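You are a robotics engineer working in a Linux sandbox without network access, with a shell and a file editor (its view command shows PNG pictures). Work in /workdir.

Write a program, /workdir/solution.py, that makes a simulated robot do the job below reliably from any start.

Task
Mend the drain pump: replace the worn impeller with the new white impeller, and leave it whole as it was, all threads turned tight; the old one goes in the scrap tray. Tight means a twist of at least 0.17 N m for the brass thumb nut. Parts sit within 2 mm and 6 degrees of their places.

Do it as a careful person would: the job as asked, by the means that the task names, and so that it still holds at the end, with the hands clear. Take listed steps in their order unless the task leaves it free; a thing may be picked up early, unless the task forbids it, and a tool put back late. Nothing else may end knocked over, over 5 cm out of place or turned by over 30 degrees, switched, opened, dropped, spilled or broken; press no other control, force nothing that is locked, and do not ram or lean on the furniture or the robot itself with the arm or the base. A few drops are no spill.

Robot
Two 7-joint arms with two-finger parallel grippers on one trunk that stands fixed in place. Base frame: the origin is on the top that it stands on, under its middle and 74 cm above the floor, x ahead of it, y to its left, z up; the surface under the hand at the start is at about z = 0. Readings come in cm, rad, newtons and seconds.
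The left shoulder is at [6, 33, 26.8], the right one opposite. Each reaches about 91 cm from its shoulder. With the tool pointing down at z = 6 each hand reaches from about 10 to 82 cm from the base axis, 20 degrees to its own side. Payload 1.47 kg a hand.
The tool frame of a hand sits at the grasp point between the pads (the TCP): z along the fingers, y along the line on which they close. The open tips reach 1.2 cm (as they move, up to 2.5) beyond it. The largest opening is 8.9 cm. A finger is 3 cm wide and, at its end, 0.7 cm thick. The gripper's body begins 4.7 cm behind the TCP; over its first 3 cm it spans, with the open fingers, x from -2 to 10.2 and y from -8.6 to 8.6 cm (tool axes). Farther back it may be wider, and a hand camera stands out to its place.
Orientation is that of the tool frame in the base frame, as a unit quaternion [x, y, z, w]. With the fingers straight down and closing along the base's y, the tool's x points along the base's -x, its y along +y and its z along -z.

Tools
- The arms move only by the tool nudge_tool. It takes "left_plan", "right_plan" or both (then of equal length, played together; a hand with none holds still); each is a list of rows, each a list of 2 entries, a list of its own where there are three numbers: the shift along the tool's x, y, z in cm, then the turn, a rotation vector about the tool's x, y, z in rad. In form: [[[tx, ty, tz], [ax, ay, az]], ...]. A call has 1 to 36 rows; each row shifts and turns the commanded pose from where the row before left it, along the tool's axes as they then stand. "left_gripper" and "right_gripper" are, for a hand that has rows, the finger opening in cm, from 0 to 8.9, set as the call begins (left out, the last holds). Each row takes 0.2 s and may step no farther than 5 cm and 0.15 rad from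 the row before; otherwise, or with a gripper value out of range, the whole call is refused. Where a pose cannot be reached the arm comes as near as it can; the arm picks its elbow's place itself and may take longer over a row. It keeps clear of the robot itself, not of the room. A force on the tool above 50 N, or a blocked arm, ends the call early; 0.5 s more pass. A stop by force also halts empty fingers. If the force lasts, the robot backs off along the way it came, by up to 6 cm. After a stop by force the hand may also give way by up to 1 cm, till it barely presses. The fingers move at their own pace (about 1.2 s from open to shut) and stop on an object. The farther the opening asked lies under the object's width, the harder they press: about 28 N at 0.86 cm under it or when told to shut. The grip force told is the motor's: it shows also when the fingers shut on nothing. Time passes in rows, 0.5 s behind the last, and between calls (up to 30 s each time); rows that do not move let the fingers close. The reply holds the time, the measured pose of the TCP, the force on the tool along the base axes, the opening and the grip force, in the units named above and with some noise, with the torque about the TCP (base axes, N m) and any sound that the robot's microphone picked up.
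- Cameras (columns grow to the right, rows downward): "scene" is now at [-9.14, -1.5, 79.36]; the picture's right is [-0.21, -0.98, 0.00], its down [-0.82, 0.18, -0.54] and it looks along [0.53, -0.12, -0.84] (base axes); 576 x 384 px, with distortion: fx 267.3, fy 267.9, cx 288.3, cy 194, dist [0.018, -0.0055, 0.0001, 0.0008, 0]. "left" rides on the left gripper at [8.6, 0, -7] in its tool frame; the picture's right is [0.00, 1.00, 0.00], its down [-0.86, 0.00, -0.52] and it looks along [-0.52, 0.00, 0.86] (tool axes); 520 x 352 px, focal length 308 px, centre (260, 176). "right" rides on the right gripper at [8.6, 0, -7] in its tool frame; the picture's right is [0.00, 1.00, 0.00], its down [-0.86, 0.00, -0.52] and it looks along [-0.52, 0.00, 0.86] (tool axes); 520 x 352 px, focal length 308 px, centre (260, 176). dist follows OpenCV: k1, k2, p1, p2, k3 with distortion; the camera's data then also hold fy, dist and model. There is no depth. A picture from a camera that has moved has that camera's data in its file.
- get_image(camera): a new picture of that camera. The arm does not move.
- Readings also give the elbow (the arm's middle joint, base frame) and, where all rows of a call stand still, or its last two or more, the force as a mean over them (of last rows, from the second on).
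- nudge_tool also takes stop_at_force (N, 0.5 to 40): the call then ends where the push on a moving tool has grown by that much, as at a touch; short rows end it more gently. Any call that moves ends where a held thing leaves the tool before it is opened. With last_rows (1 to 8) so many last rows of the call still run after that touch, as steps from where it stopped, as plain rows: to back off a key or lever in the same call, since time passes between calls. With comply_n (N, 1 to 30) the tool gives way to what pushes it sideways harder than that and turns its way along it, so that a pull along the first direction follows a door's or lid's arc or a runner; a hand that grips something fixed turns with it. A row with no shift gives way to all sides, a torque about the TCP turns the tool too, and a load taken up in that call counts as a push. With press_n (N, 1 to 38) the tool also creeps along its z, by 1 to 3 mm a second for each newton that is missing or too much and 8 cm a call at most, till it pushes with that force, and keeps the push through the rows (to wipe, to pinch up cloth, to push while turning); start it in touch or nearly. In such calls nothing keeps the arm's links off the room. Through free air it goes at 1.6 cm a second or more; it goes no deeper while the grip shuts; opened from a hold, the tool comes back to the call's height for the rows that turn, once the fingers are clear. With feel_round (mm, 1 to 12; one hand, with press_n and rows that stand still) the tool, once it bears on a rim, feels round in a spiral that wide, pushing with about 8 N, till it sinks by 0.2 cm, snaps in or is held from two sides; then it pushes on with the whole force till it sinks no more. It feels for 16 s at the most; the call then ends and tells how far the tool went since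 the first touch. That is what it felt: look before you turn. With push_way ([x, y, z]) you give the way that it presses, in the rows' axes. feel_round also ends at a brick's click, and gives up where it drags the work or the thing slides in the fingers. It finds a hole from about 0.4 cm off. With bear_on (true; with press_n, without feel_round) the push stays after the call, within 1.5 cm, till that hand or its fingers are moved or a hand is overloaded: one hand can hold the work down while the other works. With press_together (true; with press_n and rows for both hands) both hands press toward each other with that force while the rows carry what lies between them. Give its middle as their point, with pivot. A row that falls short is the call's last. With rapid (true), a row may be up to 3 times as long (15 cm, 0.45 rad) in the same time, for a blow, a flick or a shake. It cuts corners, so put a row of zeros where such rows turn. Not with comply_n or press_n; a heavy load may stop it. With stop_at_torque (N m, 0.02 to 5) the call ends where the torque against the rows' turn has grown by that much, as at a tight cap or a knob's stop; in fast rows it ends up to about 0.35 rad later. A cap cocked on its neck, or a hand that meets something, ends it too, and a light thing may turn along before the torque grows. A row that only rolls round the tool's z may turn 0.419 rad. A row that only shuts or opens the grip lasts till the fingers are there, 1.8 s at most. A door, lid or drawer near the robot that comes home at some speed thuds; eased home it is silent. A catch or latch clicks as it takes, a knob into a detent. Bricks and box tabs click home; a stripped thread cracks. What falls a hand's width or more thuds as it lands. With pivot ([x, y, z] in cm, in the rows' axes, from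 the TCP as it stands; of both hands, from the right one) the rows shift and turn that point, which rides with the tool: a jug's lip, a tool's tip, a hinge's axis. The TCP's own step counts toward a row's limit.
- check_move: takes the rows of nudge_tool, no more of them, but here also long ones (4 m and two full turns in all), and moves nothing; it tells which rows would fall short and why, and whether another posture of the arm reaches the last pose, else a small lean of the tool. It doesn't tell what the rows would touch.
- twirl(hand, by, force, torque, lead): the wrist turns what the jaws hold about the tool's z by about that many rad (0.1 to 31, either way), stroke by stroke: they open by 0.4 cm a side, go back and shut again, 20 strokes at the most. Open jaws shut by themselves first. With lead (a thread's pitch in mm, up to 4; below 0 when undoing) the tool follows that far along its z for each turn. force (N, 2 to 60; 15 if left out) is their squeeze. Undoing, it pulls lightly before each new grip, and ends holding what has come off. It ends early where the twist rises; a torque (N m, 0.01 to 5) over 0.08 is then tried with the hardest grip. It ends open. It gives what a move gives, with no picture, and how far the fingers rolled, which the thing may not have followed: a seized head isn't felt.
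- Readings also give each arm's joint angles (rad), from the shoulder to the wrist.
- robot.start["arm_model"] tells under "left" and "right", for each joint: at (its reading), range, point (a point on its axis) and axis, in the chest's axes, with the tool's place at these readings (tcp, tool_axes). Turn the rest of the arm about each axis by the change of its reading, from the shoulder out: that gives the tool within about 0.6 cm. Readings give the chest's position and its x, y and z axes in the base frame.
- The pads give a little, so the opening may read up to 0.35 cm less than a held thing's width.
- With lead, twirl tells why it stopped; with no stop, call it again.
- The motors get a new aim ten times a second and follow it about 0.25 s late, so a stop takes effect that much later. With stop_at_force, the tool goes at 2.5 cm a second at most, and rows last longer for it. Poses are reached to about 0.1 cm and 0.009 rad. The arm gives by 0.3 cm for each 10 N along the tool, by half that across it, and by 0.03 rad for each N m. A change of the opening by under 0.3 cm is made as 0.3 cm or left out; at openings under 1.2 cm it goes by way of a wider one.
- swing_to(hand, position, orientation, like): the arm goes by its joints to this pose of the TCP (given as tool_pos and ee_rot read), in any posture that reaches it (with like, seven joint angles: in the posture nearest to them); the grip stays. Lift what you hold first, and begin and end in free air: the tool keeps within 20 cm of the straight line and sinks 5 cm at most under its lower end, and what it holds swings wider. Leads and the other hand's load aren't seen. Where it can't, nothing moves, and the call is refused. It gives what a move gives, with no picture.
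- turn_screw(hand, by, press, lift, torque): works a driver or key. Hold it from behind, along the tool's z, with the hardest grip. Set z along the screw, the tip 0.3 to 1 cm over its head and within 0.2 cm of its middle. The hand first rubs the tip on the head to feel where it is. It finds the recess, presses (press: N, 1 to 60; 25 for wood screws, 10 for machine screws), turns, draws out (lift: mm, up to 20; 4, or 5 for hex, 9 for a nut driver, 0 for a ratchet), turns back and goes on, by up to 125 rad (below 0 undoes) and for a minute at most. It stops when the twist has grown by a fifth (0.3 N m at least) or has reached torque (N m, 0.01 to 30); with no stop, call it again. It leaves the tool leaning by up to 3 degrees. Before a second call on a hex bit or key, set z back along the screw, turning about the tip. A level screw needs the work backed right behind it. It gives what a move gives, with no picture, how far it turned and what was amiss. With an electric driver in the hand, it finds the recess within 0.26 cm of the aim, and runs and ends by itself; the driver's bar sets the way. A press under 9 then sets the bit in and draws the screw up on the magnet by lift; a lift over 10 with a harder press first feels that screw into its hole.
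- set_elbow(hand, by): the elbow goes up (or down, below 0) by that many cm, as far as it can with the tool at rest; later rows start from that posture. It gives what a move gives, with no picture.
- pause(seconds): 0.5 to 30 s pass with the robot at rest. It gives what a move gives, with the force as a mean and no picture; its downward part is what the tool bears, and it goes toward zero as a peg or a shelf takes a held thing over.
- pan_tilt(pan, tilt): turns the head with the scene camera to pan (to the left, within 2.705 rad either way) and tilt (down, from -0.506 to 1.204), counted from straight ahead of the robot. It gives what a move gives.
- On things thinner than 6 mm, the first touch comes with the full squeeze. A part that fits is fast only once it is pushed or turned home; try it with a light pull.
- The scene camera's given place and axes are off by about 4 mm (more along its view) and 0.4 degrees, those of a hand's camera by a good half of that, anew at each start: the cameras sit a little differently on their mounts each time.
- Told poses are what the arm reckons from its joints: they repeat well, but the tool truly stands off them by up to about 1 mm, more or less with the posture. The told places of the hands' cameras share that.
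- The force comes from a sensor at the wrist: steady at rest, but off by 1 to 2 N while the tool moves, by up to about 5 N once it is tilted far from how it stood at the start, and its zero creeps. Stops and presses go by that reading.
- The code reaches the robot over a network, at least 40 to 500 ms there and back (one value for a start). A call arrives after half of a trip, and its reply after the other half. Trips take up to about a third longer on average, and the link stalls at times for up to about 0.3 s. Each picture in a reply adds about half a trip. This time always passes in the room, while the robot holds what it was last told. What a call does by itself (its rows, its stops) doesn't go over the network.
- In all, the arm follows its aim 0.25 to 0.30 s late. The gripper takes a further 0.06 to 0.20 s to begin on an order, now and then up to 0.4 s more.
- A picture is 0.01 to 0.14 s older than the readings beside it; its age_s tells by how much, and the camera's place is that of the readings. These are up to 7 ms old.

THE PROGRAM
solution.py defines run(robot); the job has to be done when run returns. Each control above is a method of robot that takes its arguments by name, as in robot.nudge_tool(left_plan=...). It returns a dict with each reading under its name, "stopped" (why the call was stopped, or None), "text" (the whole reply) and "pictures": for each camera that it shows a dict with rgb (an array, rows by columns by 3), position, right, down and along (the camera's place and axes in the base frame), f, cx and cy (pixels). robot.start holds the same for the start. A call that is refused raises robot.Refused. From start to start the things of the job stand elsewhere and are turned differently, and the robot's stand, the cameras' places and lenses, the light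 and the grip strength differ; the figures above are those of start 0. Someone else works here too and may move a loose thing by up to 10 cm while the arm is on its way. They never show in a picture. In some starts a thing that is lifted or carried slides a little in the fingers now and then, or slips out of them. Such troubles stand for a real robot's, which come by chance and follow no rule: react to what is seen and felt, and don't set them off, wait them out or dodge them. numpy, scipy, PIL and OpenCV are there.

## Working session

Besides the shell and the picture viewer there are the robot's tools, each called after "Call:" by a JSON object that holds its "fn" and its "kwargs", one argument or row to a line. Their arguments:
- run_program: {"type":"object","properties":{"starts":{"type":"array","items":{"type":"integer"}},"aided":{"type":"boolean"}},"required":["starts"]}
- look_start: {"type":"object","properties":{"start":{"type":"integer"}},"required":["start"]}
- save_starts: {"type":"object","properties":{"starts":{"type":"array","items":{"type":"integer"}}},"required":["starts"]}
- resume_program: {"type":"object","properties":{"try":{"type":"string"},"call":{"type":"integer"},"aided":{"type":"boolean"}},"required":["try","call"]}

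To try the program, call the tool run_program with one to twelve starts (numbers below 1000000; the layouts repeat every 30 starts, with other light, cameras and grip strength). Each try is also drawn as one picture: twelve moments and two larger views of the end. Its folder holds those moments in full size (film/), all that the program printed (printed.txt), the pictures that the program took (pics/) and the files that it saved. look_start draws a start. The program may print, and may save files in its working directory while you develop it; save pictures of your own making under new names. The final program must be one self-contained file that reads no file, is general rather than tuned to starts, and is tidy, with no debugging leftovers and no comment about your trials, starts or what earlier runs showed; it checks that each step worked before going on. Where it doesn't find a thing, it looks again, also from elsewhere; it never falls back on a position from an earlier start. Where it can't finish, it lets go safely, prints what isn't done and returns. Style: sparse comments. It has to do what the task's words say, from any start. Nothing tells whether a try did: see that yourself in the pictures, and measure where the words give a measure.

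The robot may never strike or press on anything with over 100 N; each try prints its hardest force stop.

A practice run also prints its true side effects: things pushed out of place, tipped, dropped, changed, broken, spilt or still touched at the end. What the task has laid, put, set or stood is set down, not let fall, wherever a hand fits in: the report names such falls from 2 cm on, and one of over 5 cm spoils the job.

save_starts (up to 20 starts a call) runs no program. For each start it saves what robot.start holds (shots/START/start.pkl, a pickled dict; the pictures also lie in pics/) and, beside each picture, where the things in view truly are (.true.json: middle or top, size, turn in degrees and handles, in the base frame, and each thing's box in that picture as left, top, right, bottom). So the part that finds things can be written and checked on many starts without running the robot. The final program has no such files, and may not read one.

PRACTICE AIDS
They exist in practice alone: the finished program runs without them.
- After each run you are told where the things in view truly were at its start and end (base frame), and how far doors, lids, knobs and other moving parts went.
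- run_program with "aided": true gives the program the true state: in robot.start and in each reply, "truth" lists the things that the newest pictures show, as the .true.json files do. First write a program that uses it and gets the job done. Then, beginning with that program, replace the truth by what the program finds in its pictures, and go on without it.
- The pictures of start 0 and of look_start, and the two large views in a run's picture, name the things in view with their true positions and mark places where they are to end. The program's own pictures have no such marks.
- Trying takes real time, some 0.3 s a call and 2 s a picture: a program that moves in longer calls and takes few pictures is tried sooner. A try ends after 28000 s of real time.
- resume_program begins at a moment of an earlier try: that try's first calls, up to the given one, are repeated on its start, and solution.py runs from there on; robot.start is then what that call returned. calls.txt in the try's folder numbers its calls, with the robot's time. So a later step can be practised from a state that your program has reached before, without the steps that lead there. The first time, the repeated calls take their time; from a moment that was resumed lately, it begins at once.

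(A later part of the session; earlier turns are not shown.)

```bash
cd /workdir && cat src/b_vision.py
```

```text
# Vision

# Log ratios of red and blue to green, and log brightness, all relative to the table's wood.
COLOURS = {
    'wood': lambda r, b, light: (abs(r) < 0.1) & (abs(b) < 0.15) & (light > -0.6),
    'blue': lambda r, b, light: (r < -0.33) & (b > 0.55),
    'red': lambda r, b, light: (r > 0.3) & (b > -0.1),
    'brass': lambda r, b, light: (r < 0.45) & ((b < -0.3) | (b + r < -0.15)),
    'glare': lambda r, b, light: (r < -0.08) & (r > -0.4) & (b < 0.6) & (light > 0.25),
    'pale': lambda r, b, light: (r < 0.0) & (r > -0.36) & (b > 0.13) & (b < 0.6) & (light > -1.4),
    'white': lambda r, b, light: (r < 0.0) & (r > -0.36) & (b > 0.13) & (b < 0.6) & (light > -0.33),
    'brown': lambda r, b, light: (abs(r) < 0.2) & (b > -0.25) & (b < 0.25),
}


def grown(mask, pixels):
    return cv2.dilate(mask.astype(np.uint8), np.ones((2 * pixels + 1,) * 2, np.uint8)) > 0


def shrunk(mask, pixels):
    return ~grown(~mask, pixels)


def blur(image, sigma):
    return cv2.GaussianBlur(image.astype(np.float32), (0, 0), sigma)


def blobs(mask, least=12):
    n, labels, stats, _ = cv2.connectedComponentsWithStats(mask.astype(np.uint8))
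    order = np.argsort(-stats[1:, cv2.CC_STAT_AREA])[:25] + 1
    return [labels == k for k in order if stats[k, cv2.CC_STAT_AREA] >= least]


def hulls(masks, size):
    out = np.zeros(size, np.uint8)
    for mask in masks:
        cv2.fillConvexPoly(out, cv2.convexHull(cv2.findNonZero(mask.astype(np.uint8))), 1)
    return out > 0


def middle(mask):
    m = cv2.moments(mask.astype(np.uint8), True)
    return np.array([m['m10'], m['m01']]) / max(m['m00'], 1)


class View:
    """A picture with its camera. screens are the (shape, pose) pairs that ride in front of the lens."""

    def __init__(self, picture):
        rgb = np.asarray(picture['rgb'])
        self.size = rgb.shape[:2]
        self.f = np.array([picture['f'], picture.get('fy', picture['f'])])
        self.c = np.array([picture['cx'], picture['cy']]) - 0.5
        self.k = picture.get('dist', (0, 0))[:2]
        self.camera = pose(picture['position'], np.c_[picture['right'], picture['down'], picture['along']])
        self.tool, self.screens = None, []
        self.tone = blur(rgb, 0.7)
        red, green, blue = np.log(self.tone + 6).transpose(2, 0, 1)
        self.chroma = np.stack([red - green, blue - green, green])
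        woody = (abs(self.chroma[0] - 0.28) < 0.18) & (abs(self.chroma[1] + 0.53) < 0.25) & (green > 4.2)
        wood = np.median(self.chroma[:, woody], 1) if woody.mean() > 0.03 else np.array([0.26, -0.44, 4.95])
        self.chroma -= wood[:, None, None]

    def mask(self, colour):
        mask = COLOURS[colour](*self.chroma)
        if colour == 'brass':
            sides = grown(shrunk(mask, 1), 1)
            for glare in blobs(self.mask('glare')):
                if np.count_nonzero(grown(glare, 5) & sides) > 0.02 * np.count_nonzero(glare):
                    mask |= grown(glare, 1)
        elif colour == 'brown':  # it differs from the wood only by its fine detail
            detail = blur(abs(self.chroma[2] - blur(self.chroma[2], 1.5)), 1.5)
            rough = binary_fill_holes(mask & (detail > max(0.008, 3 * np.percentile(detail, 25))))
            mask &= grown(shrunk(rough, 3), 2)
        elif colour == 'white':
            mask = shrunk(grown(mask, 3), 3) & self.mask('pale')
        elif colour == 'red':
            mask = hulls(blobs(mask), self.size)
        return mask

    def project(self, P):
        q = (P - self.camera[:3, 3]) @ self.camera[:3, :3]
        n = q[..., :2] / np.maximum(q[..., 2:], 0.5)
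        r2 = np.minimum((n * n).sum(-1, keepdims=True), 3)
        return self.c + self.f * n * (1 + r2 * (self.k[0] + r2 * self.k[1]))

    def rays(self, uv):
        d = (uv - self.c) / self.f
        r2 = (d * d).sum(-1, keepdims=True)
        return np.concatenate([d / (1 + r2 * (self.k[0] + r2 * self.k[1])), r2 * 0 + 1], -1) @ self.camera[:3, :3].T

    def ground(self, uv, z=0.0):
        d = self.rays(uv)
        return self.camera[:3, 3] + d * (z - self.camera[2, 3]) / min(d[2], -1e-3)

    def inside(self, uv):
        return ((uv > 3) & (uv < np.array(self.size[::-1]) - 4)).all(-1)

    def sample(self, mask, P):
        """The mask's values where the points show."""
        uv = self.project(P)
        column, row = np.moveaxis(np.where(self.inside(uv)[..., None], uv, 0).round().astype(int), -1, 0)
        return mask[row, column] & self.inside(uv) & ((P - self.camera[:3, 3]) @ self.camera[:3, 2] > 1)

    def silhouette(self, *items):
        mask = np.zeros(self.size, np.uint8)
        for shape, T in items:
            uv = np.clip(self.project(move(T, shape.corners)), -4000, 4000)
            for corners in np.split(np.round(uv * 16).astype(np.int32), shape.cuts):
                cv2.fillConvexPoly(mask, cv2.convexHull(corners), 1, shift=4)
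        return mask.view(bool)

    def unhidden(self, others=(), margin=1):
        return ~grown(self.silhouette(*self.screens, *others), margin)

    def share(self, colour, shape, T, others=()):
        """How much of the shape's visible area has that colour."""
        row, column = np.nonzero(self.silhouette((shape, T)) & self.unhidden())
        row, column = row[::len(row) // 1500 + 1], column[::len(row) // 1500 + 1]
        D = self.rays(np.c_[column, row])
        depths = [s.depth(move(inv(S), self.camera[:3, 3]), D @ S[:3, :3]) for s, S in ((shape, T), *others)]
        seen = np.argmin(depths, 0) == 0
        return np.count_nonzero(self.mask(colour)[row, column][seen]) / (np.count_nonzero(seen) + 1)

    def outline(self, shape, T, others=()):
        """The shape's visible edge points, with their pixels and the normals there."""
        eye = self.camera[:3, 3]
        P, D = shape.edges(move(inv(T), eye))
        W = move(T, P)
        uv = self.project(W)
        along = self.project(move(T, P + 0.01 * D)) - uv
        length = norm(along, axis=1)
        keep = self.inside(uv) & (length > 0.015)
        for other, S in (*self.screens, *others):
            keep &= ~other.hides(move(inv(S), W), move(inv(S), eye))
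        return P[keep], uv[keep], (along[keep] / length[keep, None])[:, ::-1] * [1, -1]

    def find_edges(self, uv, normal, reach):
        """How far along each normal the likeliest edge lies, and how strong it is.

        Over a long reach the outline is shifted as a whole."""
        if not len(uv):
            return np.zeros(0), np.zeros(0)
        s = np.arange(-reach - 1.5, reach + 1.6, 0.5)
        across = (uv[:, None] + s[:, None] * normal[:, None]).astype(np.float32)
        along = (normal[:, None, ::-1] * [1, -1]).astype(np.float32)
        profile = np.mean([cv2.remap(self.tone, across + k * along, None, cv2.INTER_LINEAR,
                                     borderMode=cv2.BORDER_REPLICATE) for k in (-1, 0, 1)], 0)
        slope = norm(profile[:, 2:] - profile[:, :-2], axis=2)
        s, inner = s[2:-2], slope[:, 1:-1]
        row = np.arange(len(uv))
        strength = inner / (profile[:, 2:-2].mean(2) + 30)
        if reach > 5:
            grid = np.mgrid[-reach:reach + 1, -reach:reach + 1].reshape(2, -1).T
            shifts = grid[norm(grid, axis=1) <= reach] @ normal.T
            index = np.round((shifts - s[0]) * 2).astype(int)
            best = (strength / (strength + 0.08))[row, index].sum(1).argmax()
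            return shifts[best], strength[row, index[best]]
        strength *= (inner >= slope[:, :-2]) & (inner > slope[:, 2:])
        best = (strength / (strength + 0.08) * np.exp(-(s / reach) ** 2)).argmax(1)
        a, b, c = (slope[row, best + k] for k in range(3))
        return s[best] + np.clip(0.25 * (a - c) / np.minimum(a - 2 * b + c, -1e-6), -0.25, 0.25), strength[row, best]


def adjust(scene, spread, reaches=(8, 4, 3, 2, 1.5, 1.5)):
    """Fit the numbers x of scene(x), a list of (view, shape, pose, others), to the edges in the pictures.

    Returns x and the share of the outline that lies on an edge."""
    stiffness = np.asarray(spread, float) ** -2
    x = np.zeros(len(spread))
    for reach in reaches:
        marks = []
        for view, shape, T, others in scene(x):
            P, uv, normal = view.outline(shape, T, others)
            shift, strength = view.find_edges(uv, normal, reach)
            marks.append((P, uv + shift[:, None] * normal, normal, strength))

        def misses(at):
            return np.concatenate([((view.project(move(T, P)) - uv) * normal).sum(1)
                                   for (view, _, T, _), (P, uv, normal, _) in zip(scene(at), marks)])

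        trust = np.concatenate([mark[3] for mark in marks]) ** 2
        trust /= trust + 0.05 ** 2
        first = misses(x)
        J = np.array([(misses(x + e * 1e-4) - first) * 1e4 for e in np.eye(len(x))]).T
        step = np.zeros(len(x))
        for _ in range(5):
            w = trust / (1 + ((first + J @ step) / (0.3 * reach)) ** 2) ** 2
            step = -np.linalg.solve(J.T @ (w[:, None] * J) + np.diag(stiffness), J.T @ (w * first) + x * stiffness)
        x = x + step
    return x, (trust * np.exp(-((first + J @ step) / 0.9) ** 2)).sum() / (len(trust) + 5)


def refine(views, shape, T, spread, others=(), axes=np.eye(3)):
    """Fit one shape's pose to the edges; spread is how far it may shift along and turn about the axes."""
    centre = pose(Z * shape.height / 2)

    def placed(x):
        return nudged(T @ centre, axes @ x[:3], axes @ x[3:]) @ inv(centre)

    x, score = adjust(lambda x: [(view, shape, placed(x), others) for view in views], spread)
    return placed(x), score


def overlap(shape, T, evidence):
    """How well the shape's silhouettes match the blobs of evidence, a list of (view, blob, pixels that count)."""
    both, either = 0, 1
    for view, blob, free in evidence:
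        own = view.silhouette((shape, T)) & free
        both, either = both + np.count_nonzero(own & blob), either + np.count_nonzero(own | blob)
    return both / either


def climb(merit, T, steps, rounds=4):
    """Improve a pose by steps, each a shift and a turn, that are halved from round to round."""
    best = merit(T)
    for size in 0.5 ** np.arange(rounds):
        for _ in range(12):
            tries = [nudged(T, s * np.array(shift), s * np.array(turn)) for shift, turn in steps for s in (size, -size)]
            merits = [merit(A) for A in tries]
            if max(merits) <= best:
                break
            best, T = max(merits), tries[int(np.argmax(merits))]
    return best, T


def match_blobs(view, shape, mask, free, height=0.0, least=0.5):
    """Upright poses at that height in which the shape's silhouette fits a blob of the mask; the best first."""
    found, level = [], height + shape.height / 2
    radius = norm(shape.corners[:, :2], axis=1).max()
    steps = [(X * radius / 8, 0 * Z), (Y * radius / 8, 0 * Z), (0 * Z, Z * 0.12)]
    for blob in blobs(mask & free):
        target, evidence, tries = view.ground(middle(blob), level), [(view, blob, free)], []
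        for yaw in np.arange(-4, 4) * np.pi / 8:
            T = upright([*target[:2], height], yaw)
            own = view.silhouette((shape, T)) & free
            if least / 1.3 < np.count_nonzero(blob) / (np.count_nonzero(own) + 1) < 2:
                tries.append(nudged(T, target - view.ground(middle(own), level)))
        tries.sort(key=lambda A: -overlap(shape, A, evidence))
        found += [climb(lambda A: overlap(shape, A, evidence), T, steps) for T in tries[:2]]
    return sorted((f for f in found if f[0] > least), key=lambda f: -f[0])


def match_freely(part, seed, evidence):
    """Poses near the seed, turned any way, in which the part's silhouettes fit the evidence."""
    attitudes = [rot(Z * heading) @ rot(Y * tip) @ rot(Z * spin)
                 for tip in np.linspace(0, np.pi, 7)
                 for heading in np.linspace(0, TURN, max(1, round(12 * np.sin(tip))), endpoint=False)
                 for spin in np.arange(0, max(part.period - 0.1, 0.1), np.pi / 6)]
    steps = [(axis * part.radius / 6, 0 * Z) for axis in (X, Y, Z)] + [(0 * Z, axis * 0.2) for axis in (X, Y, Z)]
    foot = pose(-part.centre)

    def merit(C):
        return overlap(part.shape, C @ foot, evidence)

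    for count in (2, 7):
        starts = sorted((pose(seed, R) for R in attitudes), key=merit)[-count:]
        fits = sorted((climb(merit, C, steps, 3) for C in starts), key=lambda fit: -fit[0])
        best = fits[0][1]
        seed = best[:3, 3]
    fits += [climb(merit, best @ pose(R=rot(axis * np.pi)), steps, 3) for axis in (X, Y)]
    return [C @ foot for _, C in fits]
```

```bash
cd /workdir && cat src/c_hand.py
```

```text
# Things and the room

PLAY = 1.2  # the fingers open this much wider than what they are to grip


class Thing:
    """colours are those that may show on it. pose is None while it is lost; last is where it was before."""

    def __init__(self, name, shape, colours, place=None):
        self.name, self.shape, self.colours = name, shape, colours.split()
        self.pose, self.last, self.seated = place, None, False

    def lose(self, last):
        self.pose, self.last, self.seated = None, last[:3, 3], False


class Part(Thing):
    """A part of the pump: seat is its place in the pump's frame; it looks the same again after a turn by period.

    bands are where it can be gripped, each as middle, width and number of closing directions round its axis.
    The usual grip is on the first, from above, with the fingertips depth past it."""
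    PAD_SPOTS = [(0, 1.2, 0), (0, 0.55, 0.2)] + [(s * x, depth, cost) for s in (-1, 1)
                                                 for x, depth, cost in ((0.7, 0.5, 0.5), (1.15, 0.35, 1.0))]
    LEANS = np.array([(x, y, 0) for x in np.arange(-2, 3) * 0.33 for y in np.arange(-21, 22) * 0.05])
    DIRECTIONS = cKDTree(sphere(4000))

    def __init__(self, name, shape, colours, seat, period, bands, depth):
        super().__init__(name, shape, colours)
        self.colour, self.seat, self.period, self.bands = self.colours[0], pose(seat), period, bands
        self.band, self.width, _ = bands[0]
        self.reach, self.opening = self.band[2] - depth + fingertip(self.width), self.width + PLAY
        self.points = shape.surface(0.6)
        self.centre = self.points.mean(0)
        self.radius = norm(self.points - self.centre, axis=1).max()
        self.rests, self.rest_tilts = self.topple()

    def topple(self):
        """For each direction that may point down as the part is let go: the one that then ends up pointing down,
        and the greatest tilt at rest that it or its neighbours lead to."""
        D = self.DIRECTIONS.data
        heights, near = ((self.shape.corners - self.centre) @ D.T).max(0), self.DIRECTIONS.query(D, 19)[1]
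        downhill = near[np.arange(len(D)), heights[near].argmin(1)]
        for _ in range(7):
            downhill = downhill[downhill]
        return D[downhill], np.arccos(-D[downhill, 2])[near].max(1)

    def settled(self, T):
        """The pose turned about the part's centre into the way it would come to rest."""
        down = T[:3, :3] @ self.rests[self.DIRECTIONS.query(-T[2, :3])[1]]
        return nudged(T @ pose(self.centre), 0 * Z, swing(down, -Z)) @ pose(-self.centre)

    def grips(self, T):
        """The usual grips, each as tool pose, width and cost."""
        turns = 8 if self.shape is NUT else 4
        return [(T @ tool(Z * self.reach, TURN * k / turns), self.width, 0) for k in range(turns)]

    def pinches(self, T):
        """Grips for a part that has fallen over or stands in a tight place; dearer the less they can right it."""
        out = []
        for point, width, turns in self.bands:
            shut, opened = gripper(width + 0.3), gripper(width + PLAY)
            level = np.cross(T[:3, 2], Z)
            first = level / norm(level) if turns > 4 and norm(level) > 0.1 else T[:3, 1]
            for y in (rot(T[:3, 2] * TURN * k / turns) @ first for k in range(turns)):
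                x = np.cross(Z, y)
                if abs(y[2]) > 0.55:
                    continue
                frame = pose(move(T, point), np.c_[x / norm(x), y, np.cross(x / norm(x), y)])
                for lean in np.arange(-7, 8) * 0.15:
                    for aside, depth, cost in self.PAD_SPOTS:
                        grip = frame @ pose(R=rot(Y * lean)) @ pose((aside, 0, depth - fingertip(width)))
                        held = inv(grip) @ T
                        if (move(grip, shut.corners)[:, 2].min() > 0.12
                                and not any(body.holds(move(held, self.points)) for body in (shut, opened))):
                            out.append((grip, width, cost + self.stance(held, width)[0]))
        return out

    def stance(self, held, width):
        """How to put the held part down so that it ends nearest to upright: cost, the tool's lean and its height."""
        leans = np.vstack([swing(-held[:3, 2], Z), self.LEANS])
        down = Rotation.from_rotvec(leans).inv().apply(Z)
        own = down @ held[:3, :3]
        tips, body = (s.corners @ down.T for s in (fingers(width), gripper(width + PLAY)))
        foot = (move(held, self.shape.corners) @ down.T).max(0)
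        height = np.maximum(foot, tips.max(0))
        fall = height - down @ move(held, self.centre) - self.centre[2]
        cost = (4 * self.rest_tilts[self.DIRECTIONS.query(own)[1]] + 2 * np.arccos(np.clip(-own[:, 2], -1, 1))
                + 2 * (height - foot) + 0.7 * np.maximum(fall, 0) + 0.5 * norm(leans, axis=1) ** 2
                + 50 * (body[len(tips):].max(0) > height - 0.8))
        best = cost.argmin()
        return cost[best], leans[best], height[best]


class Room:
    """A map of heights over the table, widened and raised by margins."""
    CELL, CORNER, SIZE = 0.25, np.array([-20.0, -85.0]), (680, 440)

    def __init__(self, items, around, above):
        self.top = np.zeros(self.SIZE, np.float32)
        solids = [move(T, solid.corners) for shape, T in items for solid in shape.solids]
        for P in sorted(solids, key=lambda P: P[:, 2].max()):
            cv2.fillConvexPoly(self.top, cv2.convexHull(self.cells(P)), float(P[:, 2].max() + above))
        n = 2 * int(round(around / self.CELL)) + 1
        self.top = cv2.dilate(self.top, cv2.getStructuringElement(cv2.MORPH_ELLIPSE, (n, n)))

    def cells(self, P):
        cells = np.round((P[:, :2] - self.CORNER) / self.CELL)
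        return np.clip(cells, 0, np.array(self.SIZE[::-1]) - 1).astype(np.int32)

    def ground(self):
        """The map's cells as points."""
        row, column = np.indices(self.SIZE)
        return np.dstack([self.CORNER[0] + column * self.CELL, self.CORNER[1] + row * self.CELL, self.top])

    def clearance(self, P, floor=0.0):
        column, row = self.cells(P).T
        return (P[:, 2] - np.maximum(self.top[row, column], floor)).min()


# An arm

class Hand:
    """aim is the pose last commanded, pose the one measured; pump is the pump's pose as this arm reckons it.

    held is the load's pose in the tool frame; sure tells whether the last look bore it out."""

    def __init__(self, robot, name):
        self.robot, self.name = robot, name
        self.side = 1 if name == 'left' else -1
        self.base = np.array([6.0, 33.0 * self.side])
        self.pump = self.load = self.held = None
        self.sure = False
        self.read(robot.start)
        self.resync()
        self.mount = inv(self.pose) @ View(robot.start['pictures'][name]).camera

    def read(self, reply):
        self.pose = pose(reply[self.name + '_tool_pos'], Rotation.from_quat(reply[self.name + '_ee_rot']).as_matrix())
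        self.width = reply[self.name + '_gripper_width']
        self.joints = reply[self.name + '_joint angles']

    def resync(self):
        self.aim, self.samples = self.pose, 0

    def call(self, control, **arguments):
        reply = getattr(self.robot, control)(**arguments)
        self.read(reply)
        stopped = reply['stopped'] or ''
        if stopped or control != 'nudge_tool' or 'press_n' in arguments:
            self.resync()
        if self.load and ('left the tool' in stopped or self.width < 1.0):
            part, self.load = self.load, None
            part.lose(self.pose)
            self.resync()
            raise Mishap(f'the {part.name} slipped out of the fingers')
        return stopped

    def rows(self, path):
        steps = [inv(A) @ B for A, B in zip([self.aim, *path], path)]
        return [[step[:3, 3].tolist(), rotvec(step[:3, :3]).tolist()] for step in steps]

    def follow(self, path, opening=None, **options):
        if opening is not None:
            options[self.name + '_gripper'] = float(opening)
        for first in range(0, len(path), 36):
            piece = path[first:first + 36]
            rows, self.aim = self.rows(piece), piece[-1]
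            stopped = self.call('nudge_tool', **{self.name + '_plan': rows}, **options)
            if stopped:
                return stopped
        return ''

    def glide(self, path, opening=None):
        """Follow a path through free air. Its end shows where the commanded pose truly stands."""
        stopped = self.follow(path, opening)
        shift, turn = difference(self.aim, self.pose)
        if stopped or norm(shift) > 2.5 or norm(turn) > 0.2:
            self.resync()
            raise Mishap(f'the {self.name} arm did not get to its goal')
        self.samples = min(self.samples + 1, 5) if norm(shift) < 0.2 else 1
        self.aim = nudged(self.aim, shift / self.samples, turn / self.samples)

    def go(self, T, step=2.0, opening=None):
        self.glide(between(self.aim, T, step), opening)

    def touch(self, T, force, step=0.4):
        """Move towards T and tell whether a push of that force ended the move."""
        return bool(self.follow(between(self.aim, T, step), stop_at_force=force))

    def press(self, force, seconds, **options):
        self.follow([self.aim] * int(seconds / 0.2), press_n=force, **options)

    def grip(self, opening):
        self.follow([self.aim], opening)

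    def release(self):
        part, self.load = self.load, None
        part.pose = self.pose @ self.held
        self.grip(self.width + PLAY)

    def look(self):
        view = View(self.robot.get_image(camera=self.name)['pictures'][self.name])
        view.tool, view.camera = self.pose, self.pose @ self.mount
        view.screens = [(fingers(self.width), self.pose)]
        return view

    def bulk(self, opening=None):
        """Points on the gripper and its load, in the tool frame."""
        points = gripper_points(round(max(self.width, opening or 0), 1))
        return np.vstack([points, move(self.held, self.load.points)]) if self.load else points

    def polar(self, T):
        dx, dy = T[:2, 3] - self.base
        return np.hypot(dx, dy), np.arctan2(dy, dx)

    def roll(self, T):
        """The wrist's roll at that pose, counted from one end of its range."""
        return self.side * (yaw_and_lean(T)[0] - self.polar(T)[1]) % TURN

    def strain(self, T):
        """0 for a pose that the arm takes with ease, 1 at the limits of its reach or wrist."""
        wrist, roll = backed(T, 24), self.roll(T)
        radius, to_other_arm = self.polar(wrist)[0], norm(wrist[:2, 3] - self.base * [1, -1])
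        return max(0, (30 - radius) / 10, (radius - 60) / 15, (29 - to_other_arm) / 6,
                   (0.9 - roll) / 0.6, (roll - 4.8) / 0.8)

    def state(self, T):
        """A pose as radius and bearing from the arm's base, height, yaw within the wrist's range, and lean."""
        radius, bearing = self.polar(T)
        return np.r_[radius, bearing, T[2, 3], bearing + self.side * self.roll(T), yaw_and_lean(T)[1]]

    def poses(self, states):
        return [tool([*self.base + s[0] * np.array([np.cos(s[1]), np.sin(s[1])]), s[2]], s[3], s[4:]) for s in states]

    @staticmethod
    def through(stops):
        states = [stops[0]]
        for a, b in zip(stops, stops[1:]):
            d = b - a
            steps = max(norm([d[0], max(a[0], b[0]) * d[1], d[2]]) / 3.5, (abs(d[3]) + norm(d[4:])) / 0.13)
            states += list(np.linspace(a, b, int(np.ceil(steps - 0.01)) + 1)[1:])
        return np.array(states)

    def route(self, T, rooms=(), pump=None, opening=None, floor=6.0):
        """Round the arm's base to T, out from under the shelf, over the first of the rooms that needs no detour."""
        a, b = self.state(self.aim), self.state(T)
        wound = self.side * (self.joints[6] + np.pi - self.joints[0] - self.joints[2])
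        a[3] = wound + wrap(a[3] - wound)
        if not rooms or norm((T - self.aim)[:2, 3]) < 1.5 and norm(b[3:] - a[3:]) < 0.3:
            return self.poses(self.through([a, b])[1:]) or [T]
        bulk, options = self.bulk(opening), []
        wrist = bulk[bulk[:, 2] < -29]
        for radius, share in [(99, 0)] + [(r, s) for r in (44, 37, 30) for s in (0, 0.2, 0.4)]:
            stops = a + np.outer([0, share, 1 - share, 1], b - a)
            stops[1:3, 0] = np.minimum(stops[1:3, 0], radius)
            states = self.through(stops)
            clouds = [move(A, bulk) for A in self.poses(states)]
            apart = np.maximum(abs(np.subtract.outer(*[np.arange(len(states))] * 2)) - 1, 0)
            for rank, room in enumerate(rooms):
                least = states[:, 2] - [room.clearance(P, floor) for P in clouds]
                lifted = states.copy()
                lifted[:, 2] = np.maximum(states[:, 2], (least - 2.5 * apart).max(1))
                path = self.poses(self.through([a, *lifted, b])[1:])
                overhung = sum(SHELF.holds(move(inv(pump) @ A, wrist)).any() for A in path)
                options.append((len(path) + 6 * rank + 30 * overhung, path))
        return min(options, key=lambda option: option[0])[1]

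    def can_follow(self, path):
        coarse = [path[i] for i in np.unique(np.linspace(0, len(path) - 1, 30).astype(int))]
        reply = self.robot.check_move(**{self.name + '_plan': self.rows(coarse)})
        return reply['text'].startswith('every row is in reach')
```

```bash
cd /workdir && cat src/d_job.py
```

```text
# The job

LEVEL = np.array([0.5, 0.5, 0.02, 0.002, 0.002, 0.15])
MOUNTED = np.array([0.15, 0.15, 0.2, 0.03, 0.03, 0.1])
THREADED = np.array([0.02, 0.02, 0.3, 0.002, 0.002, 0.001])
RESTING = np.array([0.3, 0.3, 0.02, 0.005, 0.005, 0.15])
ANYHOW = np.array([0.3, 0.3, 0.3, 0.1, 0.1, 0.1])
GOOD_FIT = 0.38


class Workshop:
    """What is where, how the arms get about, and how things are found."""

    def __init__(self, robot):
        self.robot = robot
        self.hands = [Hand(robot, 'left'), Hand(robot, 'right')]
        self.hand = self.table = self.bench = None
        self.repeats, self.dice = 0, np.random.default_rng(0)
        self.nuts = [Part(f'{side} thumb nut', NUT, 'brass brown white', (0, y, 12.8), 0,
                          [(Z * 0.95, 2.5, 12), (Z * 0.75, 2.5, 12)], 0.64)
                     for side, y in zip(('first', 'second'), STUDS)]
        self.lid = Part('lid', LID, 'blue', Z * 11.4, np.pi, [(Z * 3.95, 3.05, 12), (Z * 1.0, 4.76, 4)], 2.1)
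        self.housing = Part('housing', HOUSING, 'pale white brown', Z * PLATE_TOP, TURN,
                            [(Z * 4.3, 4.4, 12), (np.array([-4.6, 0, 1.42]), 2.2, 2)], 0.65)
        self.worn, self.new = (Part(name, IMPELLER, colours, Z * PLATE_TOP, np.pi / 2,
                                    [(Z * 0.9, 4.2, 4), (Z * 0.12, 4.2, 12)], 0.65)
                               for name, colours in (('worn impeller', 'brown'), ('white impeller', 'white pale brown')))
        self.parts = [*self.nuts, self.lid, self.housing, self.worn, self.new]
        for part in self.parts:
            part.seated = part is not self.new
        self.plate, self.motor = Thing('pump', PLATE, 'pale'), Thing('motor', MOTOR, 'brown brass white pale')
        self.tray, self.leaflet = Thing('scrap tray', TRAY, 'red'), Thing('leaflet', LEAFLET, ' '.join(COLOURS))
        self.columns = [Thing('robot', COLUMN, '', pose((x, y, 0))) for x, y in [(-2, 0), *(h.base for h in self.hands)]]
        self.things = [*self.parts, self.plate, self.motor, self.tray, self.leaflet]

    # What is where

    def standing(self, *leaving):
        held = [hand.load for hand in self.hands]
        return [t for t in self.things if t.pose is not None and t not in (*leaving, *held)]

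    def items(self, *leaving):
        return [(t.shape, t.pose) for t in self.standing(*leaving)]

    def missing(self):
        return any(part.pose is None for part in self.parts)

    def room(self, margin, *leaving):
        items = self.items(*leaving) + [(t.shape, t.pose) for t in self.columns]
        if self.plate.pose is not None:
            items += [(shape, self.plate.pose) for shape in [WALL] + [HEAP] * self.missing()]
        return Room(items, margin, margin / 2)

    def pump_parts(self):
        return [self.plate, self.motor, *(part for part in self.parts if part.seated)]

    def place_pump(self, T):
        self.plate.pose = self.motor.pose = T
        for part in self.parts:
            if part.seated:
                part.pose = T @ part.seat

    def pump_outlines(self, views):
        """The pump as it is now assembled, in the form that adjust takes."""
        shown = [t for t in self.pump_parts() if t is not self.motor and not (t.shape is IMPELLER and self.housing.seated)]
        return [(view, t.shape, t.pose, [(o.shape, o.pose) for o in shown if o is not t])
                for view in views for t in shown]

    # Moving about

    def route(self, T, opening=None, hand=None):
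        pump = pose(X * 20) if self.plate.pose is None else self.plate.pose
        rooms = [self.room(margin) for margin in (3.0, 1.5, 0.25)]
        return (hand or self.hand).route(T, rooms, pump, opening, 10.0 if self.missing() else 6.0)

    def travel(self, T, opening=None, hand=None):
        (hand or self.hand).glide(self.route(T, opening, hand), opening)

    def stand_aside(self, hand):
        aside = tool((22, 64 * hand.side, 38), 2.2 * hand.side)
        if distance(hand.pose, aside) > 3:
            self.travel(aside, hand=hand)

    def use(self, hand):
        if hand is not self.hand:
            if self.hand:
                self.stand_aside(self.hand)
            self.hand = hand
        if hand.pump is None:
            self.calibrate()
        self.place_pump(hand.pump)

    def hands_for(self, *poses):
        """Both hands, the one first that reaches all the poses more easily."""
        def effort(hand):
            radii = np.array([hand.polar(T)[0] for T in poses])
            to_other_arm = min(norm(T[:2, 3] - hand.base * [1, -1]) for T in poses)
            return (max(0, 25 - radii.min(), radii.max() - 66, 29 - to_other_arm) * 10
                    + (hand is not self.hand) * 20 + abs(radii[0] - 45))
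        return sorted(self.hands, key=effort)

    def ranked(self, grips, leaving, hand):
        """Of the grips (tool pose, width, cost), those that leave the arm room; the cheapest first."""
        rooms = [self.room(margin, *leaving) for margin in (0.25, 1.25, 3.0)]
        on_bench, wrist = Room(self.items() + [(WALL, self.plate.pose)], 2.0, 0), sphere(150) * 12 - Z * 31
        out = []
        for T, width, cost in grips:
            strain = hand.strain(T)
            if strain > 1 or slant(T) > 0.4 and on_bench.clearance(move(T, wrist)) < 0:
                continue
            points = gripper_points(width + PLAY)
            P = move(T, np.vstack([points, points - Z * 3, points - Z * 6]))
            if rooms[0].clearance(P) > -0.05:
                cost += 2 * (rooms[1].clearance(P) < -0.05) + (rooms[2].clearance(P) < -0.05)
                cost += 3 * strain ** 2 + 2 * slant(T) ** 2 + 0.15 * abs(hand.roll(T) - hand.roll(hand.aim))
                out.append((T, width, cost + self.repeats * self.dice.random()))
        return sorted(out, key=lambda grip: grip[2])

    # Looking

    def overview(self, pan=0.0, tilt_down=1.0):
        for hand in self.hands:
            self.stand_aside(hand)
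        self.robot.pan_tilt(pan=pan, tilt=tilt_down)
        return View(self.robot.get_image(camera='scene')['pictures']['scene'])

    def circle(self, point, height):
        """Views of the point from four sides, from about that height over it."""
        hand, room, views = self.hand, self.room(2.0), []
        rolls = np.array([0.6, 2.1, 3.6, 5.1])
        for roll in rolls if hand.roll(hand.aim) < np.pi else rolls[::-1]:
            options = []
            for shift in np.mgrid[-21:22:3, -21:22:3].reshape(2, -1).T:
                p = point + [*shift, height]
                T = tool(p, hand.polar(pose(p))[1] + hand.side * roll)
                T = raised(T, max(0, -room.clearance(move(T, hand.bulk(7.0)))))
                seen = move(inv(T @ hand.mount), point)
                off_axis = max(0, np.arccos(seen[2] / norm(seen)) - 0.4)
                options.append((norm(shift) + 0.7 * T[2, 3] + 30 * hand.strain(T) ** 2 + 40 * off_axis, T))
            self.travel(min(options, key=lambda option: option[0])[1], 7.0)
            views.append(hand.look())
        return views

    def survey(self):
        for pan, tilt_down in ((0.0, 1.0), (0.35, 0.9), (-0.35, 0.9), (0.0, 1.2)):
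            view = self.table = self.overview(pan, tilt_down)
            self.bench = hulls(blobs(view.mask('wood'))[:1], view.size)
            for _, T in match_blobs(view, LID, view.mask('blue'), self.bench, self.lid.seat[2, 3], 0.35):
                if norm(T[:2, 3]) < 70 and self.find_pump(view, T @ inv(self.lid.seat)):
                    return
        raise Mishap('the pump was not found')

    def find_pump(self, view, T):
        """Take T as a guess at the pump's pose, note what stands around it, and check it from close by."""
        self.place_pump(T)
        free = shrunk(self.bench, 2) & view.unhidden([(t.shape, t.pose) for t in self.pump_parts()])
        boards = match_blobs(view, LEAFLET, ~view.mask('wood'), free, least=0.7)
        self.leaflet.pose = next((A for _, A in boards if A[0, 3] > 30), None)
        self.tray.pose = self.tray_in(view)
        try:
            self.use(self.hands_for(T)[0])
        except Mishap:
            return False
        return True

    def calibrate(self):
        """Fit the pump's pose and the camera's place on the hand to views from four sides."""
        hand = self.hand
        views = self.circle(move(self.plate.pose, Z * 11), 12.0)
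        guesses, mount, fits = [self.plate.pose], hand.mount, []
        if not any(other.pump is not None for other in self.hands):
            lids = [match_blobs(view, LID, view.mask('blue'), view.unhidden(), self.lid.seat[2, 3], 0.35)[:1]
                    for view in views]
            guesses = [T @ inv(self.lid.seat) @ upright(0 * Z, yaw)
                       for _, T in sorted(sum(lids, []), key=lambda f: -f[0])[:2] for yaw in (0, np.pi)]

        def scene(x, guess):
            self.place_pump(nudged(guess, x[:3], Z * x[3]))
            for view in views:
                view.camera = view.tool @ mount @ pose(x[4:7], rot(x[7:]))
            return self.pump_outlines(views)

        for guess in guesses:
            spread = [1, 1, 0.05, 0.1, 0.3, 0.3, 0.3, 0.008, 0.008, 0.008]
            x, score = adjust(lambda x: scene(x, guess), spread, (18, 8, 4, 3, 2, 1.5, 1.5))
            outlet = [view.share('pale', shape, T, others) for view, shape, T, others in scene(x, guess)
                      if shape is HOUSING]
            fits.append((score + 0.25 * sum(outlet), score, x, guess))
        _, score, x, guess = max(fits, key=lambda fit: fit[0], default=(0, 0, None, None))
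        if score < 0.45:
            raise Mishap('the pump was not seen where it was expected')
        scene(x, guess)
        hand.pump, hand.mount = self.plate.pose, mount @ pose(x[4:7], rot(x[7:]))

    def searches(self, thing):
        """Sets of views: round the thing's last known place, from the head, then all over the bench."""
        x, y = self.plate.pose[:2, 3]
        spots = [None, (x + 5, y), (22, 12), (22, -12), (x + 12, 38), (x + 12, -38), None]
        for spot in spots if thing.last is None else [thing.last[:2], *spots]:
            if spot is None:
                yield [self.overview()]
            else:
                self.use(self.hands_for(pose([*spot, 0]))[0])
                yield self.circle(np.array([*spot, 0]), 25.0)

    def tray_in(self, view):
        trays = match_blobs(view, TRAY, view.mask('red'), view.unhidden(self.items(self.tray)), least=0.62)
        return next((T for _, T in trays if self.table.sample(self.bench, T[:3, 3])), None)

    def find_tray(self):
        for views in self.searches(self.tray):
            for view in views:
                self.tray.pose = self.tray_in(view)
                if self.tray.pose is not None:
                    return
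        raise Mishap('the scrap tray was not found')

    def unexplained(self, view, part):
        """The pixels of the part's colour that no known thing accounts for, and those that one does."""
        mask = view.mask(part.colour)
        alike = [(t.shape, t.pose) for t in self.standing(part) if part.colour in t.colours]
        known = ~view.unhidden(alike, 3)
        if part.colour not in self.plate.colours:
            tops = [(t.shape, t.pose) for t in self.pump_parts() if part.colour not in t.colours]
            known &= ~view.silhouette(*tops) | ~view.unhidden([item for item in alike if item[0] is not MOTOR], 3)
        return mask & ~known, mask & known

    def clues(self, part, views):
        """Points on or over the bench at which the views show something like the part; the likeliest first."""
        P = Room(self.items(part, self.leaflet), 0, 0).ground()[::2, ::2]
        on_bench = self.table.sample(self.bench, P * [1, 1, 0]) & (move(inv(self.plate.pose), P)[..., 0] < WALL.corners[0, 0] - 2)
        P = P + Z * part.centre[2]
        votes = np.mean([view.sample(self.unexplained(view, part)[0], P) for view in views], 0)
        size = min(part.radius, 3.5)
        votes, out = (blur(votes, size) - blur(votes, 3 * size)) * on_bench, []
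        while votes.max() > 0.1 and len(out) < 4:
            out.append(P.reshape(-1, 3)[votes.argmax()])
            votes[norm((P - out[-1])[..., :2], axis=2) < part.radius + 1] = 0
        return out

    def find(self, part):
        tried = []
        for wide in self.searches(part):
            for clue in self.clues(part, wide)[:3]:
                if all(norm(clue - other) > 2.5 for other in tried):
                    tried.append(clue)
                    self.use(self.hands_for(pose(clue))[0])
                    views = self.circle(clue, 12.0)
                    seeds = [seed for seed in self.clues(part, views) if norm((seed - clue)[:2]) < 8]
                    if any(self.identify(part, views, seed) for seed in seeds[:2]):
                        return
        raise Mishap(f'the {part.name} was not found')

    def identify(self, part, views, seed):
        """Work out how the part lies at the seed, if that is what shows there."""
        others, evidence, fits = self.items(part), [], []
        taller = [(Shape([solid]), T) for shape, T in others for solid in shape.solids
                  if move(T, solid.corners)[:, 2].max() > seed[2]]
        for view in views:
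            blob, doubtful = self.unexplained(view, part)
            free = view.unhidden(taller) & ~doubtful
            near = view.silhouette((Shape([post(part.radius + 0.7, -part.radius, part.radius)]), pose(seed)))
            evidence.append((view, blob & free & near, free))
        room, seat = Room(others, 0, 0), self.plate.pose @ part.seat

        def gap(T):
            P = move(T, part.shape.corners)
            return min(P[:, 2].min(), room.clearance(P), key=abs)

        loose = match_freely(part, seed, evidence)
        resting = [raised(T, -gap(T)) for T in map(part.settled, loose) if abs(gap(T)) < 1.0]
        seated = [seat] if distance(seat, pose(seed)) < 6 else []
        for guesses, spread, bonus in ((loose, ANYHOW, 0), (resting, RESTING, 0.06), (seated, MOUNTED, 0.06)):
            for guess in guesses:
                T, score = refine(views, part.shape, guess, spread, others)
                match = overlap(part.shape, T, evidence)
                if score > GOOD_FIT and match > 0.45:
                    fits.append((score + 0.5 * match + bonus - 0.2 * np.clip(-move(T, part.points)[:, 2].min(), 0, 1), T))
        if not fits:
            return False
        T = max(fits, key=lambda fit: fit[0])[1]
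        if tilt(T) < 0.08:
            T = upright(T[:3, 3], rotvec(T[:3, :3])[2])
        lowest = move(T, part.shape.corners)[:, 2].min()
        part.pose = raised(T, -lowest) if lowest < 0.2 else T
        shift = difference(seat, T)[0]
        part.seated = bool(tilt(T) < 0.15 and norm(shift[:2]) < 0.3 and shift[2] < (1.0 if part.shape is NUT else 0.3))
        return True

    def recognise(self, part):
        """Look at the part from close by and bring its pose up to date; it is lost if it is not there."""
< truncated lines 293-310 >
... in the scrap tray', lambda: self.transfer(self.worn, self.scrap)))
        for part in (self.new, self.housing, self.lid, *self.nuts):
            steps.append((f'fit the {part.name}', lambda part=part: self.transfer(part, self.fit)))
        return steps

    def attempt(self, step):
        """Do the step, again after each mishap until one keeps coming back."""
        mishaps, self.repeats = Counter(), 0
        while True:
            try:
                if mishaps:
                    self.back_off()
                return step()
            except Mishap as mishap:
                self.repeats = mishaps[str(mishap)]
                mishaps[str(mishap)] += 1
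                if self.repeats >= (2 if 'not found' in str(mishap) else 7):
                    raise
                print(f'Trying again: {mishap}.')

    def back_off(self):
        hand = self.hand
        if hand:
            if not hand.load and hand.width < 5.2:
                hand.grip(hand.width + PLAY)
            if hand.aim[2, 3] < 22:
                hand.touch(raised(hand.aim, 6.0) if hand.load else backed(hand.aim, 6.0), 15, 1.0)

    def transfer(self, part, put):
        if self.hand.load is not part:
            if part is self.worn and self.tray.pose is None:
                self.find_tray()
            if part.pose is None:
                self.find(part)
            self.fetch(part)
        self.check_hold()
        put(part)

    # Picking up

    def choose_grip(self, part):
        """Switch to a hand that can grip the part and bring it on; return the tool's pose and the width."""
        T = part.pose
        goals = [self.plate.pose] + [self.tray.pose] * (part is self.worn)
        for kind in [part.grips] * bool(part.seated or tilt(T) < 0.1) + [part.pinches] * (not part.seated):
            grips = self.clear_of_studs(kind(T)) if part.seated and part.shape is IMPELLER else kind(T)
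            for hand in self.hands_for(T, *goals):
                options = []
                for grip, width, cost in self.ranked(grips, self.pump_parts() if part.seated else [part], hand)[:40]:
                    seats = self.seatings(part, inv(grip) @ T, hand)
                    crosswise = part in (self.lid, self.housing) and abs(grip[:3, 1] @ T[:3, 1]) < 0.5
                    options.append((cost + 2 * crosswise + (seats[0][2] if seats else 6), grip, width))
                for _, grip, width in sorted(options, key=lambda option: option[0]):
                    self.use(hand)
                    if hand.can_follow(self.route(backed(grip, 6.0), width + PLAY) + [grip]):
                        return part.pose @ inv(T) @ grip, width
        part.lose(T)
        raise Mishap(f'the {part.name} is out of reach')

    def clear_of_studs(self, grips):
        return [grip for grip in grips if abs(grip[0][:3, 1] @ self.plate.pose[:3, 1]) < 0.5]

    def seatings(self, part, held, hand):
        """The grips that put the held part on its seat; none if it is not held squarely."""
        if slant(held) > 0.25 or abs(move(held, part.band)[0]) > 0.8:
            return []
        turns = {NUT: 16, IMPELLER: 4}.get(part.shape, 1)
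        seat = self.plate.pose @ part.seat
        grips = [(seat @ upright(0 * Z, TURN * k / turns) @ inv(held), part.width, 0) for k in range(turns)]
        return self.ranked(self.clear_of_studs(grips) if part.shape is IMPELLER else grips, self.pump_parts(), hand)

    def fetch(self, part):
        grip, width = self.choose_grip(part)
        hand, held = self.hand, inv(grip) @ part.pose
        self.travel(backed(grip, 6.0), width + PLAY)
        self.recognise(part)
        grip = part.pose @ inv(held)
        hand.go(backed(grip, 3.0))
        if hand.touch(grip, 6):
            if not part.seated:
                part.lose(part.pose)
            raise Mishap(f'the fingers met something on the way to the {part.name}')
        self.recognise(part)
        if distance(grip @ held, part.pose) > 0.3:
            raise Mishap(f'the {part.name} has moved')
        if part.seated and part.shape is NUT:
            self.unscrew(part)
        else:
            hand.grip(0)
        if abs(hand.width - width) > 0.4:
            part.lose(part.pose)
            raise Mishap(f'the fingers missed the {part.name}')
        hand.load, hand.held = part, inv(hand.pose) @ part.pose
        hand.held[1, 3] = held[1, 3]
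        below = Room(self.items(), 0.5, 1.5).clearance(move(part.pose, part.points), 4.0)
        rise = max(-below, STUD_TOP + 1.5 - part.pose[2, 3] if part.seated and part.shape is not IMPELLER else 3.2)
        if hand.touch(raised(hand.aim, rise), 40, 0.3 if part.pose[2, 3] > 5 else 1.0):
            hand.release()
            part.lose(part.pose)
            raise Mishap(f'the {part.name} does not come free')
        part.seated = False

    def unscrew(self, nut):
        hand = self.hand
        for _ in range(7):
            before = hand.pose[2, 3]
            if 'come off' in hand.call('twirl', hand=hand.name, by=-31, force=25, lead=-1):
                nut.pose = raised(nut.pose, hand.pose[2, 3] - before)
                return
            hand.grip(nut.opening)
            self.recognise(nut)
            hand.go(tool(move(nut.pose, Z * nut.reach), yaw_and_lean(hand.pose)[0]))
        raise Mishap(f'the {nut.name} does not come off its thread')

    def check_hold(self):
        """Measure how the load lies in the fingers, in case it has slid; return the view."""
        hand, part = self.hand, self.hand.load
        view = hand.look()
        last, y = hand.pose @ hand.held, hand.pose[:3, 1]
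        x = np.cross(y, last[:3, 2])
        z = np.cross(x, y)
        axes, spin = np.c_[x, y, z], 0.2 if part.period else 0.001
        free = view.unhidden()
        evidence = [(view, view.mask(part.colour) & free & grown(view.silhouette((part.shape, last)), 35), free)]
        steps = [(0.3 * x, 0 * Z), (0.3 * z, 0 * Z), (0 * Z, 0.1 * y), (0 * Z, spin / 2 * z)]
        guess = climb(lambda T: overlap(part.shape, T, evidence), last, steps)[1]
        T, score = refine([view], part.shape, last, [0.03, 0.03, 0.01, 0.003, 0.005, spin / 10], axes=axes)
        for start in (last, guess):
            other, merit = refine([view], part.shape, start, [0.4, 0.04, 0.4, 0.01, 0.2, spin], axes=axes)
            if merit > score + 0.04:
                T, score = other, merit
        hand.sure = score > GOOD_FIT * 0.8
        if hand.sure:
            hand.held = inv(hand.pose) @ T
        view.screens.append((part.shape, hand.pose @ hand.held))
        return view

    # Putting down

    def free_spots(self, part):
        """Tool poses that put the load on bare table near the pump, as upright as can be; the handiest first."""
        hand = self.hand
        _, lean, height = part.stance(hand.held, hand.width)
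        yaw, pump = yaw_and_lean(hand.aim)[0], self.plate.pose[:2, 3]
        spots = [tool((x, y, height), yaw + turn, lean) for x in np.arange(10, 66, 2.0) for y in np.arange(-50, 52, 2.0)
                 for turn in np.arange(4) * np.pi / 2]
        spots.sort(key=lambda T: norm(T[:2, 3] - pump) + 2 * abs(hand.roll(T) - hand.roll(hand.aim))
                   + 4 * self.repeats * self.dice.random())
        wood, bulk, wrist = self.table.mask('wood'), hand.bulk(hand.width + PLAY), sphere(150) * 12 - Z * 31
        on_bench = Room(self.items() + [(WALL, self.plate.pose)], 2.0, 0)
        askew = bool(tilt(tool(0 * Z, 0, lean) @ hand.held) > 0.05)
        for spacing, strain in [(9.0, 0.3)] * askew + [(5.0, 0.3), (3.5, 0.6), (2.0, 0.9)]:
            around, apart = self.room(spacing / 2), self.room(spacing)
            for T in spots:
                outline = move(T @ hand.held, part.shape.corners) * [1, 1, 0]
                if (apart.clearance(outline) >= 0 and hand.strain(T) < strain
                        and self.table.sample(wood, outline).all() and around.clearance(move(T, bulk)) > -0.6
                        and (slant(T) < 0.4 or on_bench.clearance(move(T, wrist)) > 0)):
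                    yield T

    def park(self, part):
        hand, refused = self.hand, []
        held = hand.held
        for T in self.free_spots(part):
            if any(distance(T, other) < 7 and norm(difference(T, other)[1]) < 1 for other in refused):
                continue
            refused.append(T)
            route = self.route(raised(T, 7.0))
            if hand.can_follow(route + [T]):
                hand.glide(route)
                P = move(T @ held, part.shape.corners)
                patch = Shape([Box((P.min(0) - 1.5) * [1, 1, 0], (P.max(0) + 1.5) * [1, 1, 0] + Z * 0.1)])
                if self.check_hold().share('wood', patch, pose(), self.items()) > 0.85:
                    return self.set_down(part, T @ held, 0.0)
        raise Mishap(f'there is no room to put the {part.name} down')

    def set_down(self, part, T, floor):
        """Lower the load at about the pose T till it touches the floor, let go, and see that it stands."""
        hand = self.hand

        def height(A):
            return move(A, hand.bulk())[:, 2].min() - floor

        def over(by):
            A = T @ inv(hand.held)
            return raised(A, by - height(A))

        hand.go(over(1.2))
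        self.check_hold()
        touched = hand.touch(over(-0.7 - 0.3 * self.repeats), 4, 0.2)
        if not touched or height(hand.pose) > 0.5 + 0.3 * self.repeats:
            raise Mishap(f'the {part.name} did not meet the surface where it should')
        hand.release()
        hand.touch(backed(hand.aim, 6.0), 15, 1.0)
        if tilt(part.pose) > 0.25 or not hand.sure:
            part.lose(part.pose)
            raise Mishap(f'the {part.name} may not stand upright yet')
        part.pose = upright([*part.pose[:2, 3], floor], rotvec(part.pose[:3, :3])[2])
        self.recognise(part)

    def scrap(self, part):
        hand = self.hand
        for _ in range(4):
            tray = self.tray.pose
            if tray is None or slant(hand.held) > 0.35:
                break
            floors = [tray @ upright(Z * TRAY_FLOOR, TURN * k / 8) for k in range(8)]
            options = self.ranked([(T @ inv(hand.held), part.width, 0) for T in floors], [self.tray], hand)
            route = options and self.route(raised(options[0][0], 10.0))
            if not options or not hand.can_follow(route + [options[0][0]]):
                break
            T = options[0][0] @ hand.held
            hand.glide(route)
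            self.tray.pose = self.tray_in(self.check_hold())
            if self.tray.pose is None:
                self.tray.lose(tray)
            elif distance(tray, self.tray.pose) < 1.0:
                return self.set_down(part, nudged(T, difference(tray, self.tray.pose)[0]), TRAY_FLOOR)
        self.park(part)
        raise Mishap(f'the {part.name} could not be brought to the tray')

    # Fitting

    def fit(self, part):
        hand = self.hand
        options = self.seatings(part, hand.held, hand)
        if not options or not hand.sure:
            self.park(part)
            raise Mishap(f'the {part.name} has to be gripped anew')
        seat = options[0][0] @ hand.held
        entry = (SHAFT_TOP if part.shape is IMPELLER else STUD_TOP) - seat[2, 3]
        started = {NUT: 0.8, IMPELLER: 1.25}.get(part.shape, 0.15)
        self.travel(raised(seat @ inv(hand.held), entry + 2.0))
        for offset in (0 * X, 0 * X, X, -X, Y, -Y):
            self.check_hold()
            if not hand.sure or slant(hand.held) > 0.3:
                raise Mishap(f'the {part.name} has slid in the fingers')
            hand.go(raised(nudged(seat, 0.1 * offset) @ inv(hand.held), entry + 0.5), 1.0)
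            hand.touch(raised(nudged(seat, 0.1 * offset) @ inv(hand.held), -0.4), 8, 0.25)
            if (hand.pose @ hand.held)[2, 3] - seat[2, 3] < started:
                break
            hand.touch(raised(hand.aim, seat[2, 3] + entry + 1.5 - (hand.pose @ hand.held)[2, 3]), 30)
        else:
            self.park(part)
            raise Mishap(f'the {part.name} does not go on')
        if part.shape is IMPELLER:
            hand.touch(raised(hand.aim, -1.5), 20, 0.2)
        hand.release()
        part.seated = True
        if part.shape is NUT:
            self.tighten(part)
        elif part.shape is IMPELLER:
            self.push_home(part)
        hand.touch(raised(hand.aim, 6.0), 15, 1.0)
        self.check_seat(part, seat)

    def push_home(self, part):
        hand = self.hand
        top = part.seat[2, 3] + part.shape.height + fingertip(0)
        over = tool([*self.plate.pose[:2, 3], top], yaw_and_lean(hand.aim)[0])
        hand.touch(raised(hand.aim, 5.0), 15, 1.0)
        hand.go(raised(over, 2.0), opening=0)
        hand.grip(0)
        hand.touch(raised(over, -0.5), 6, 0.2)
        hand.press(38, 3.0)
        hand.go(raised(hand.aim, 3.0), 1.0)
        hand.grip(part.opening)

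    def tighten(self, nut):
        hand = self.hand
        seat = self.plate.pose @ nut.seat

        def centre():
            hand.grip(nut.opening)
            self.recognise(nut)
            hand.go(tool(move(nut.pose, Z * nut.reach), yaw_and_lean(hand.pose)[0]), 1.0)

        centre()
        for _ in range(6):
            stopped = hand.call('twirl', hand=hand.name, by=31, force=15, lead=1, torque=0.3)
            centre()
            if 'twist' in stopped or 'torque' in stopped:
                break
        for _ in range(5):
            start = tool(move(seat, Z * nut.reach), hand.polar(seat)[1] + hand.side * np.pi + 0.5)
            hand.glide(hand.route(start))
            hand.grip(0)
            if abs(hand.width - nut.width) > 0.4:
                raise Mishap(f'the {nut.name} is not on its stud')
            turn = [nudged(hand.aim, 0 * Z, -Z * angle) for angle in np.arange(0.03, 1.0, 0.03)]
            stopped = hand.follow(turn, stop_at_torque=0.27)
            hand.grip(nut.opening)
            if 'torque' in stopped:
                return
        raise Mishap(f'the {nut.name} does not get tight')

    def check_seat(self, part, seat):
        part.pose = seat
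        spread = THREADED if part.shape is NUT else MOUNTED
        T, score = refine([self.hand.look()], part.shape, seat, spread, self.items(part, self.motor))
        if score < GOOD_FIT or distance(seat, T) > 0.2:
            raise Mishap(f'the {part.name} is not on its seat')

    def withdraw(self):
        if self.hand:
            if self.hand.load:
                self.park(self.hand.load)
            self.stand_aside(self.hand)


def run(robot):
    job = Job(robot)
    steps = job.steps()
    try:
        while steps:
            job.attempt(steps[0][1])
            steps.pop(0)
    except (Mishap, robot.Refused) as trouble:
        print(f'Stopped: {trouble}. Not done: {"; ".join(name for name, _ in steps)}.')
    try:
        job.attempt(job.withdraw)
    except (Mishap, robot.Refused) as trouble:
        print(f'The arm could not withdraw: {trouble}.')
```

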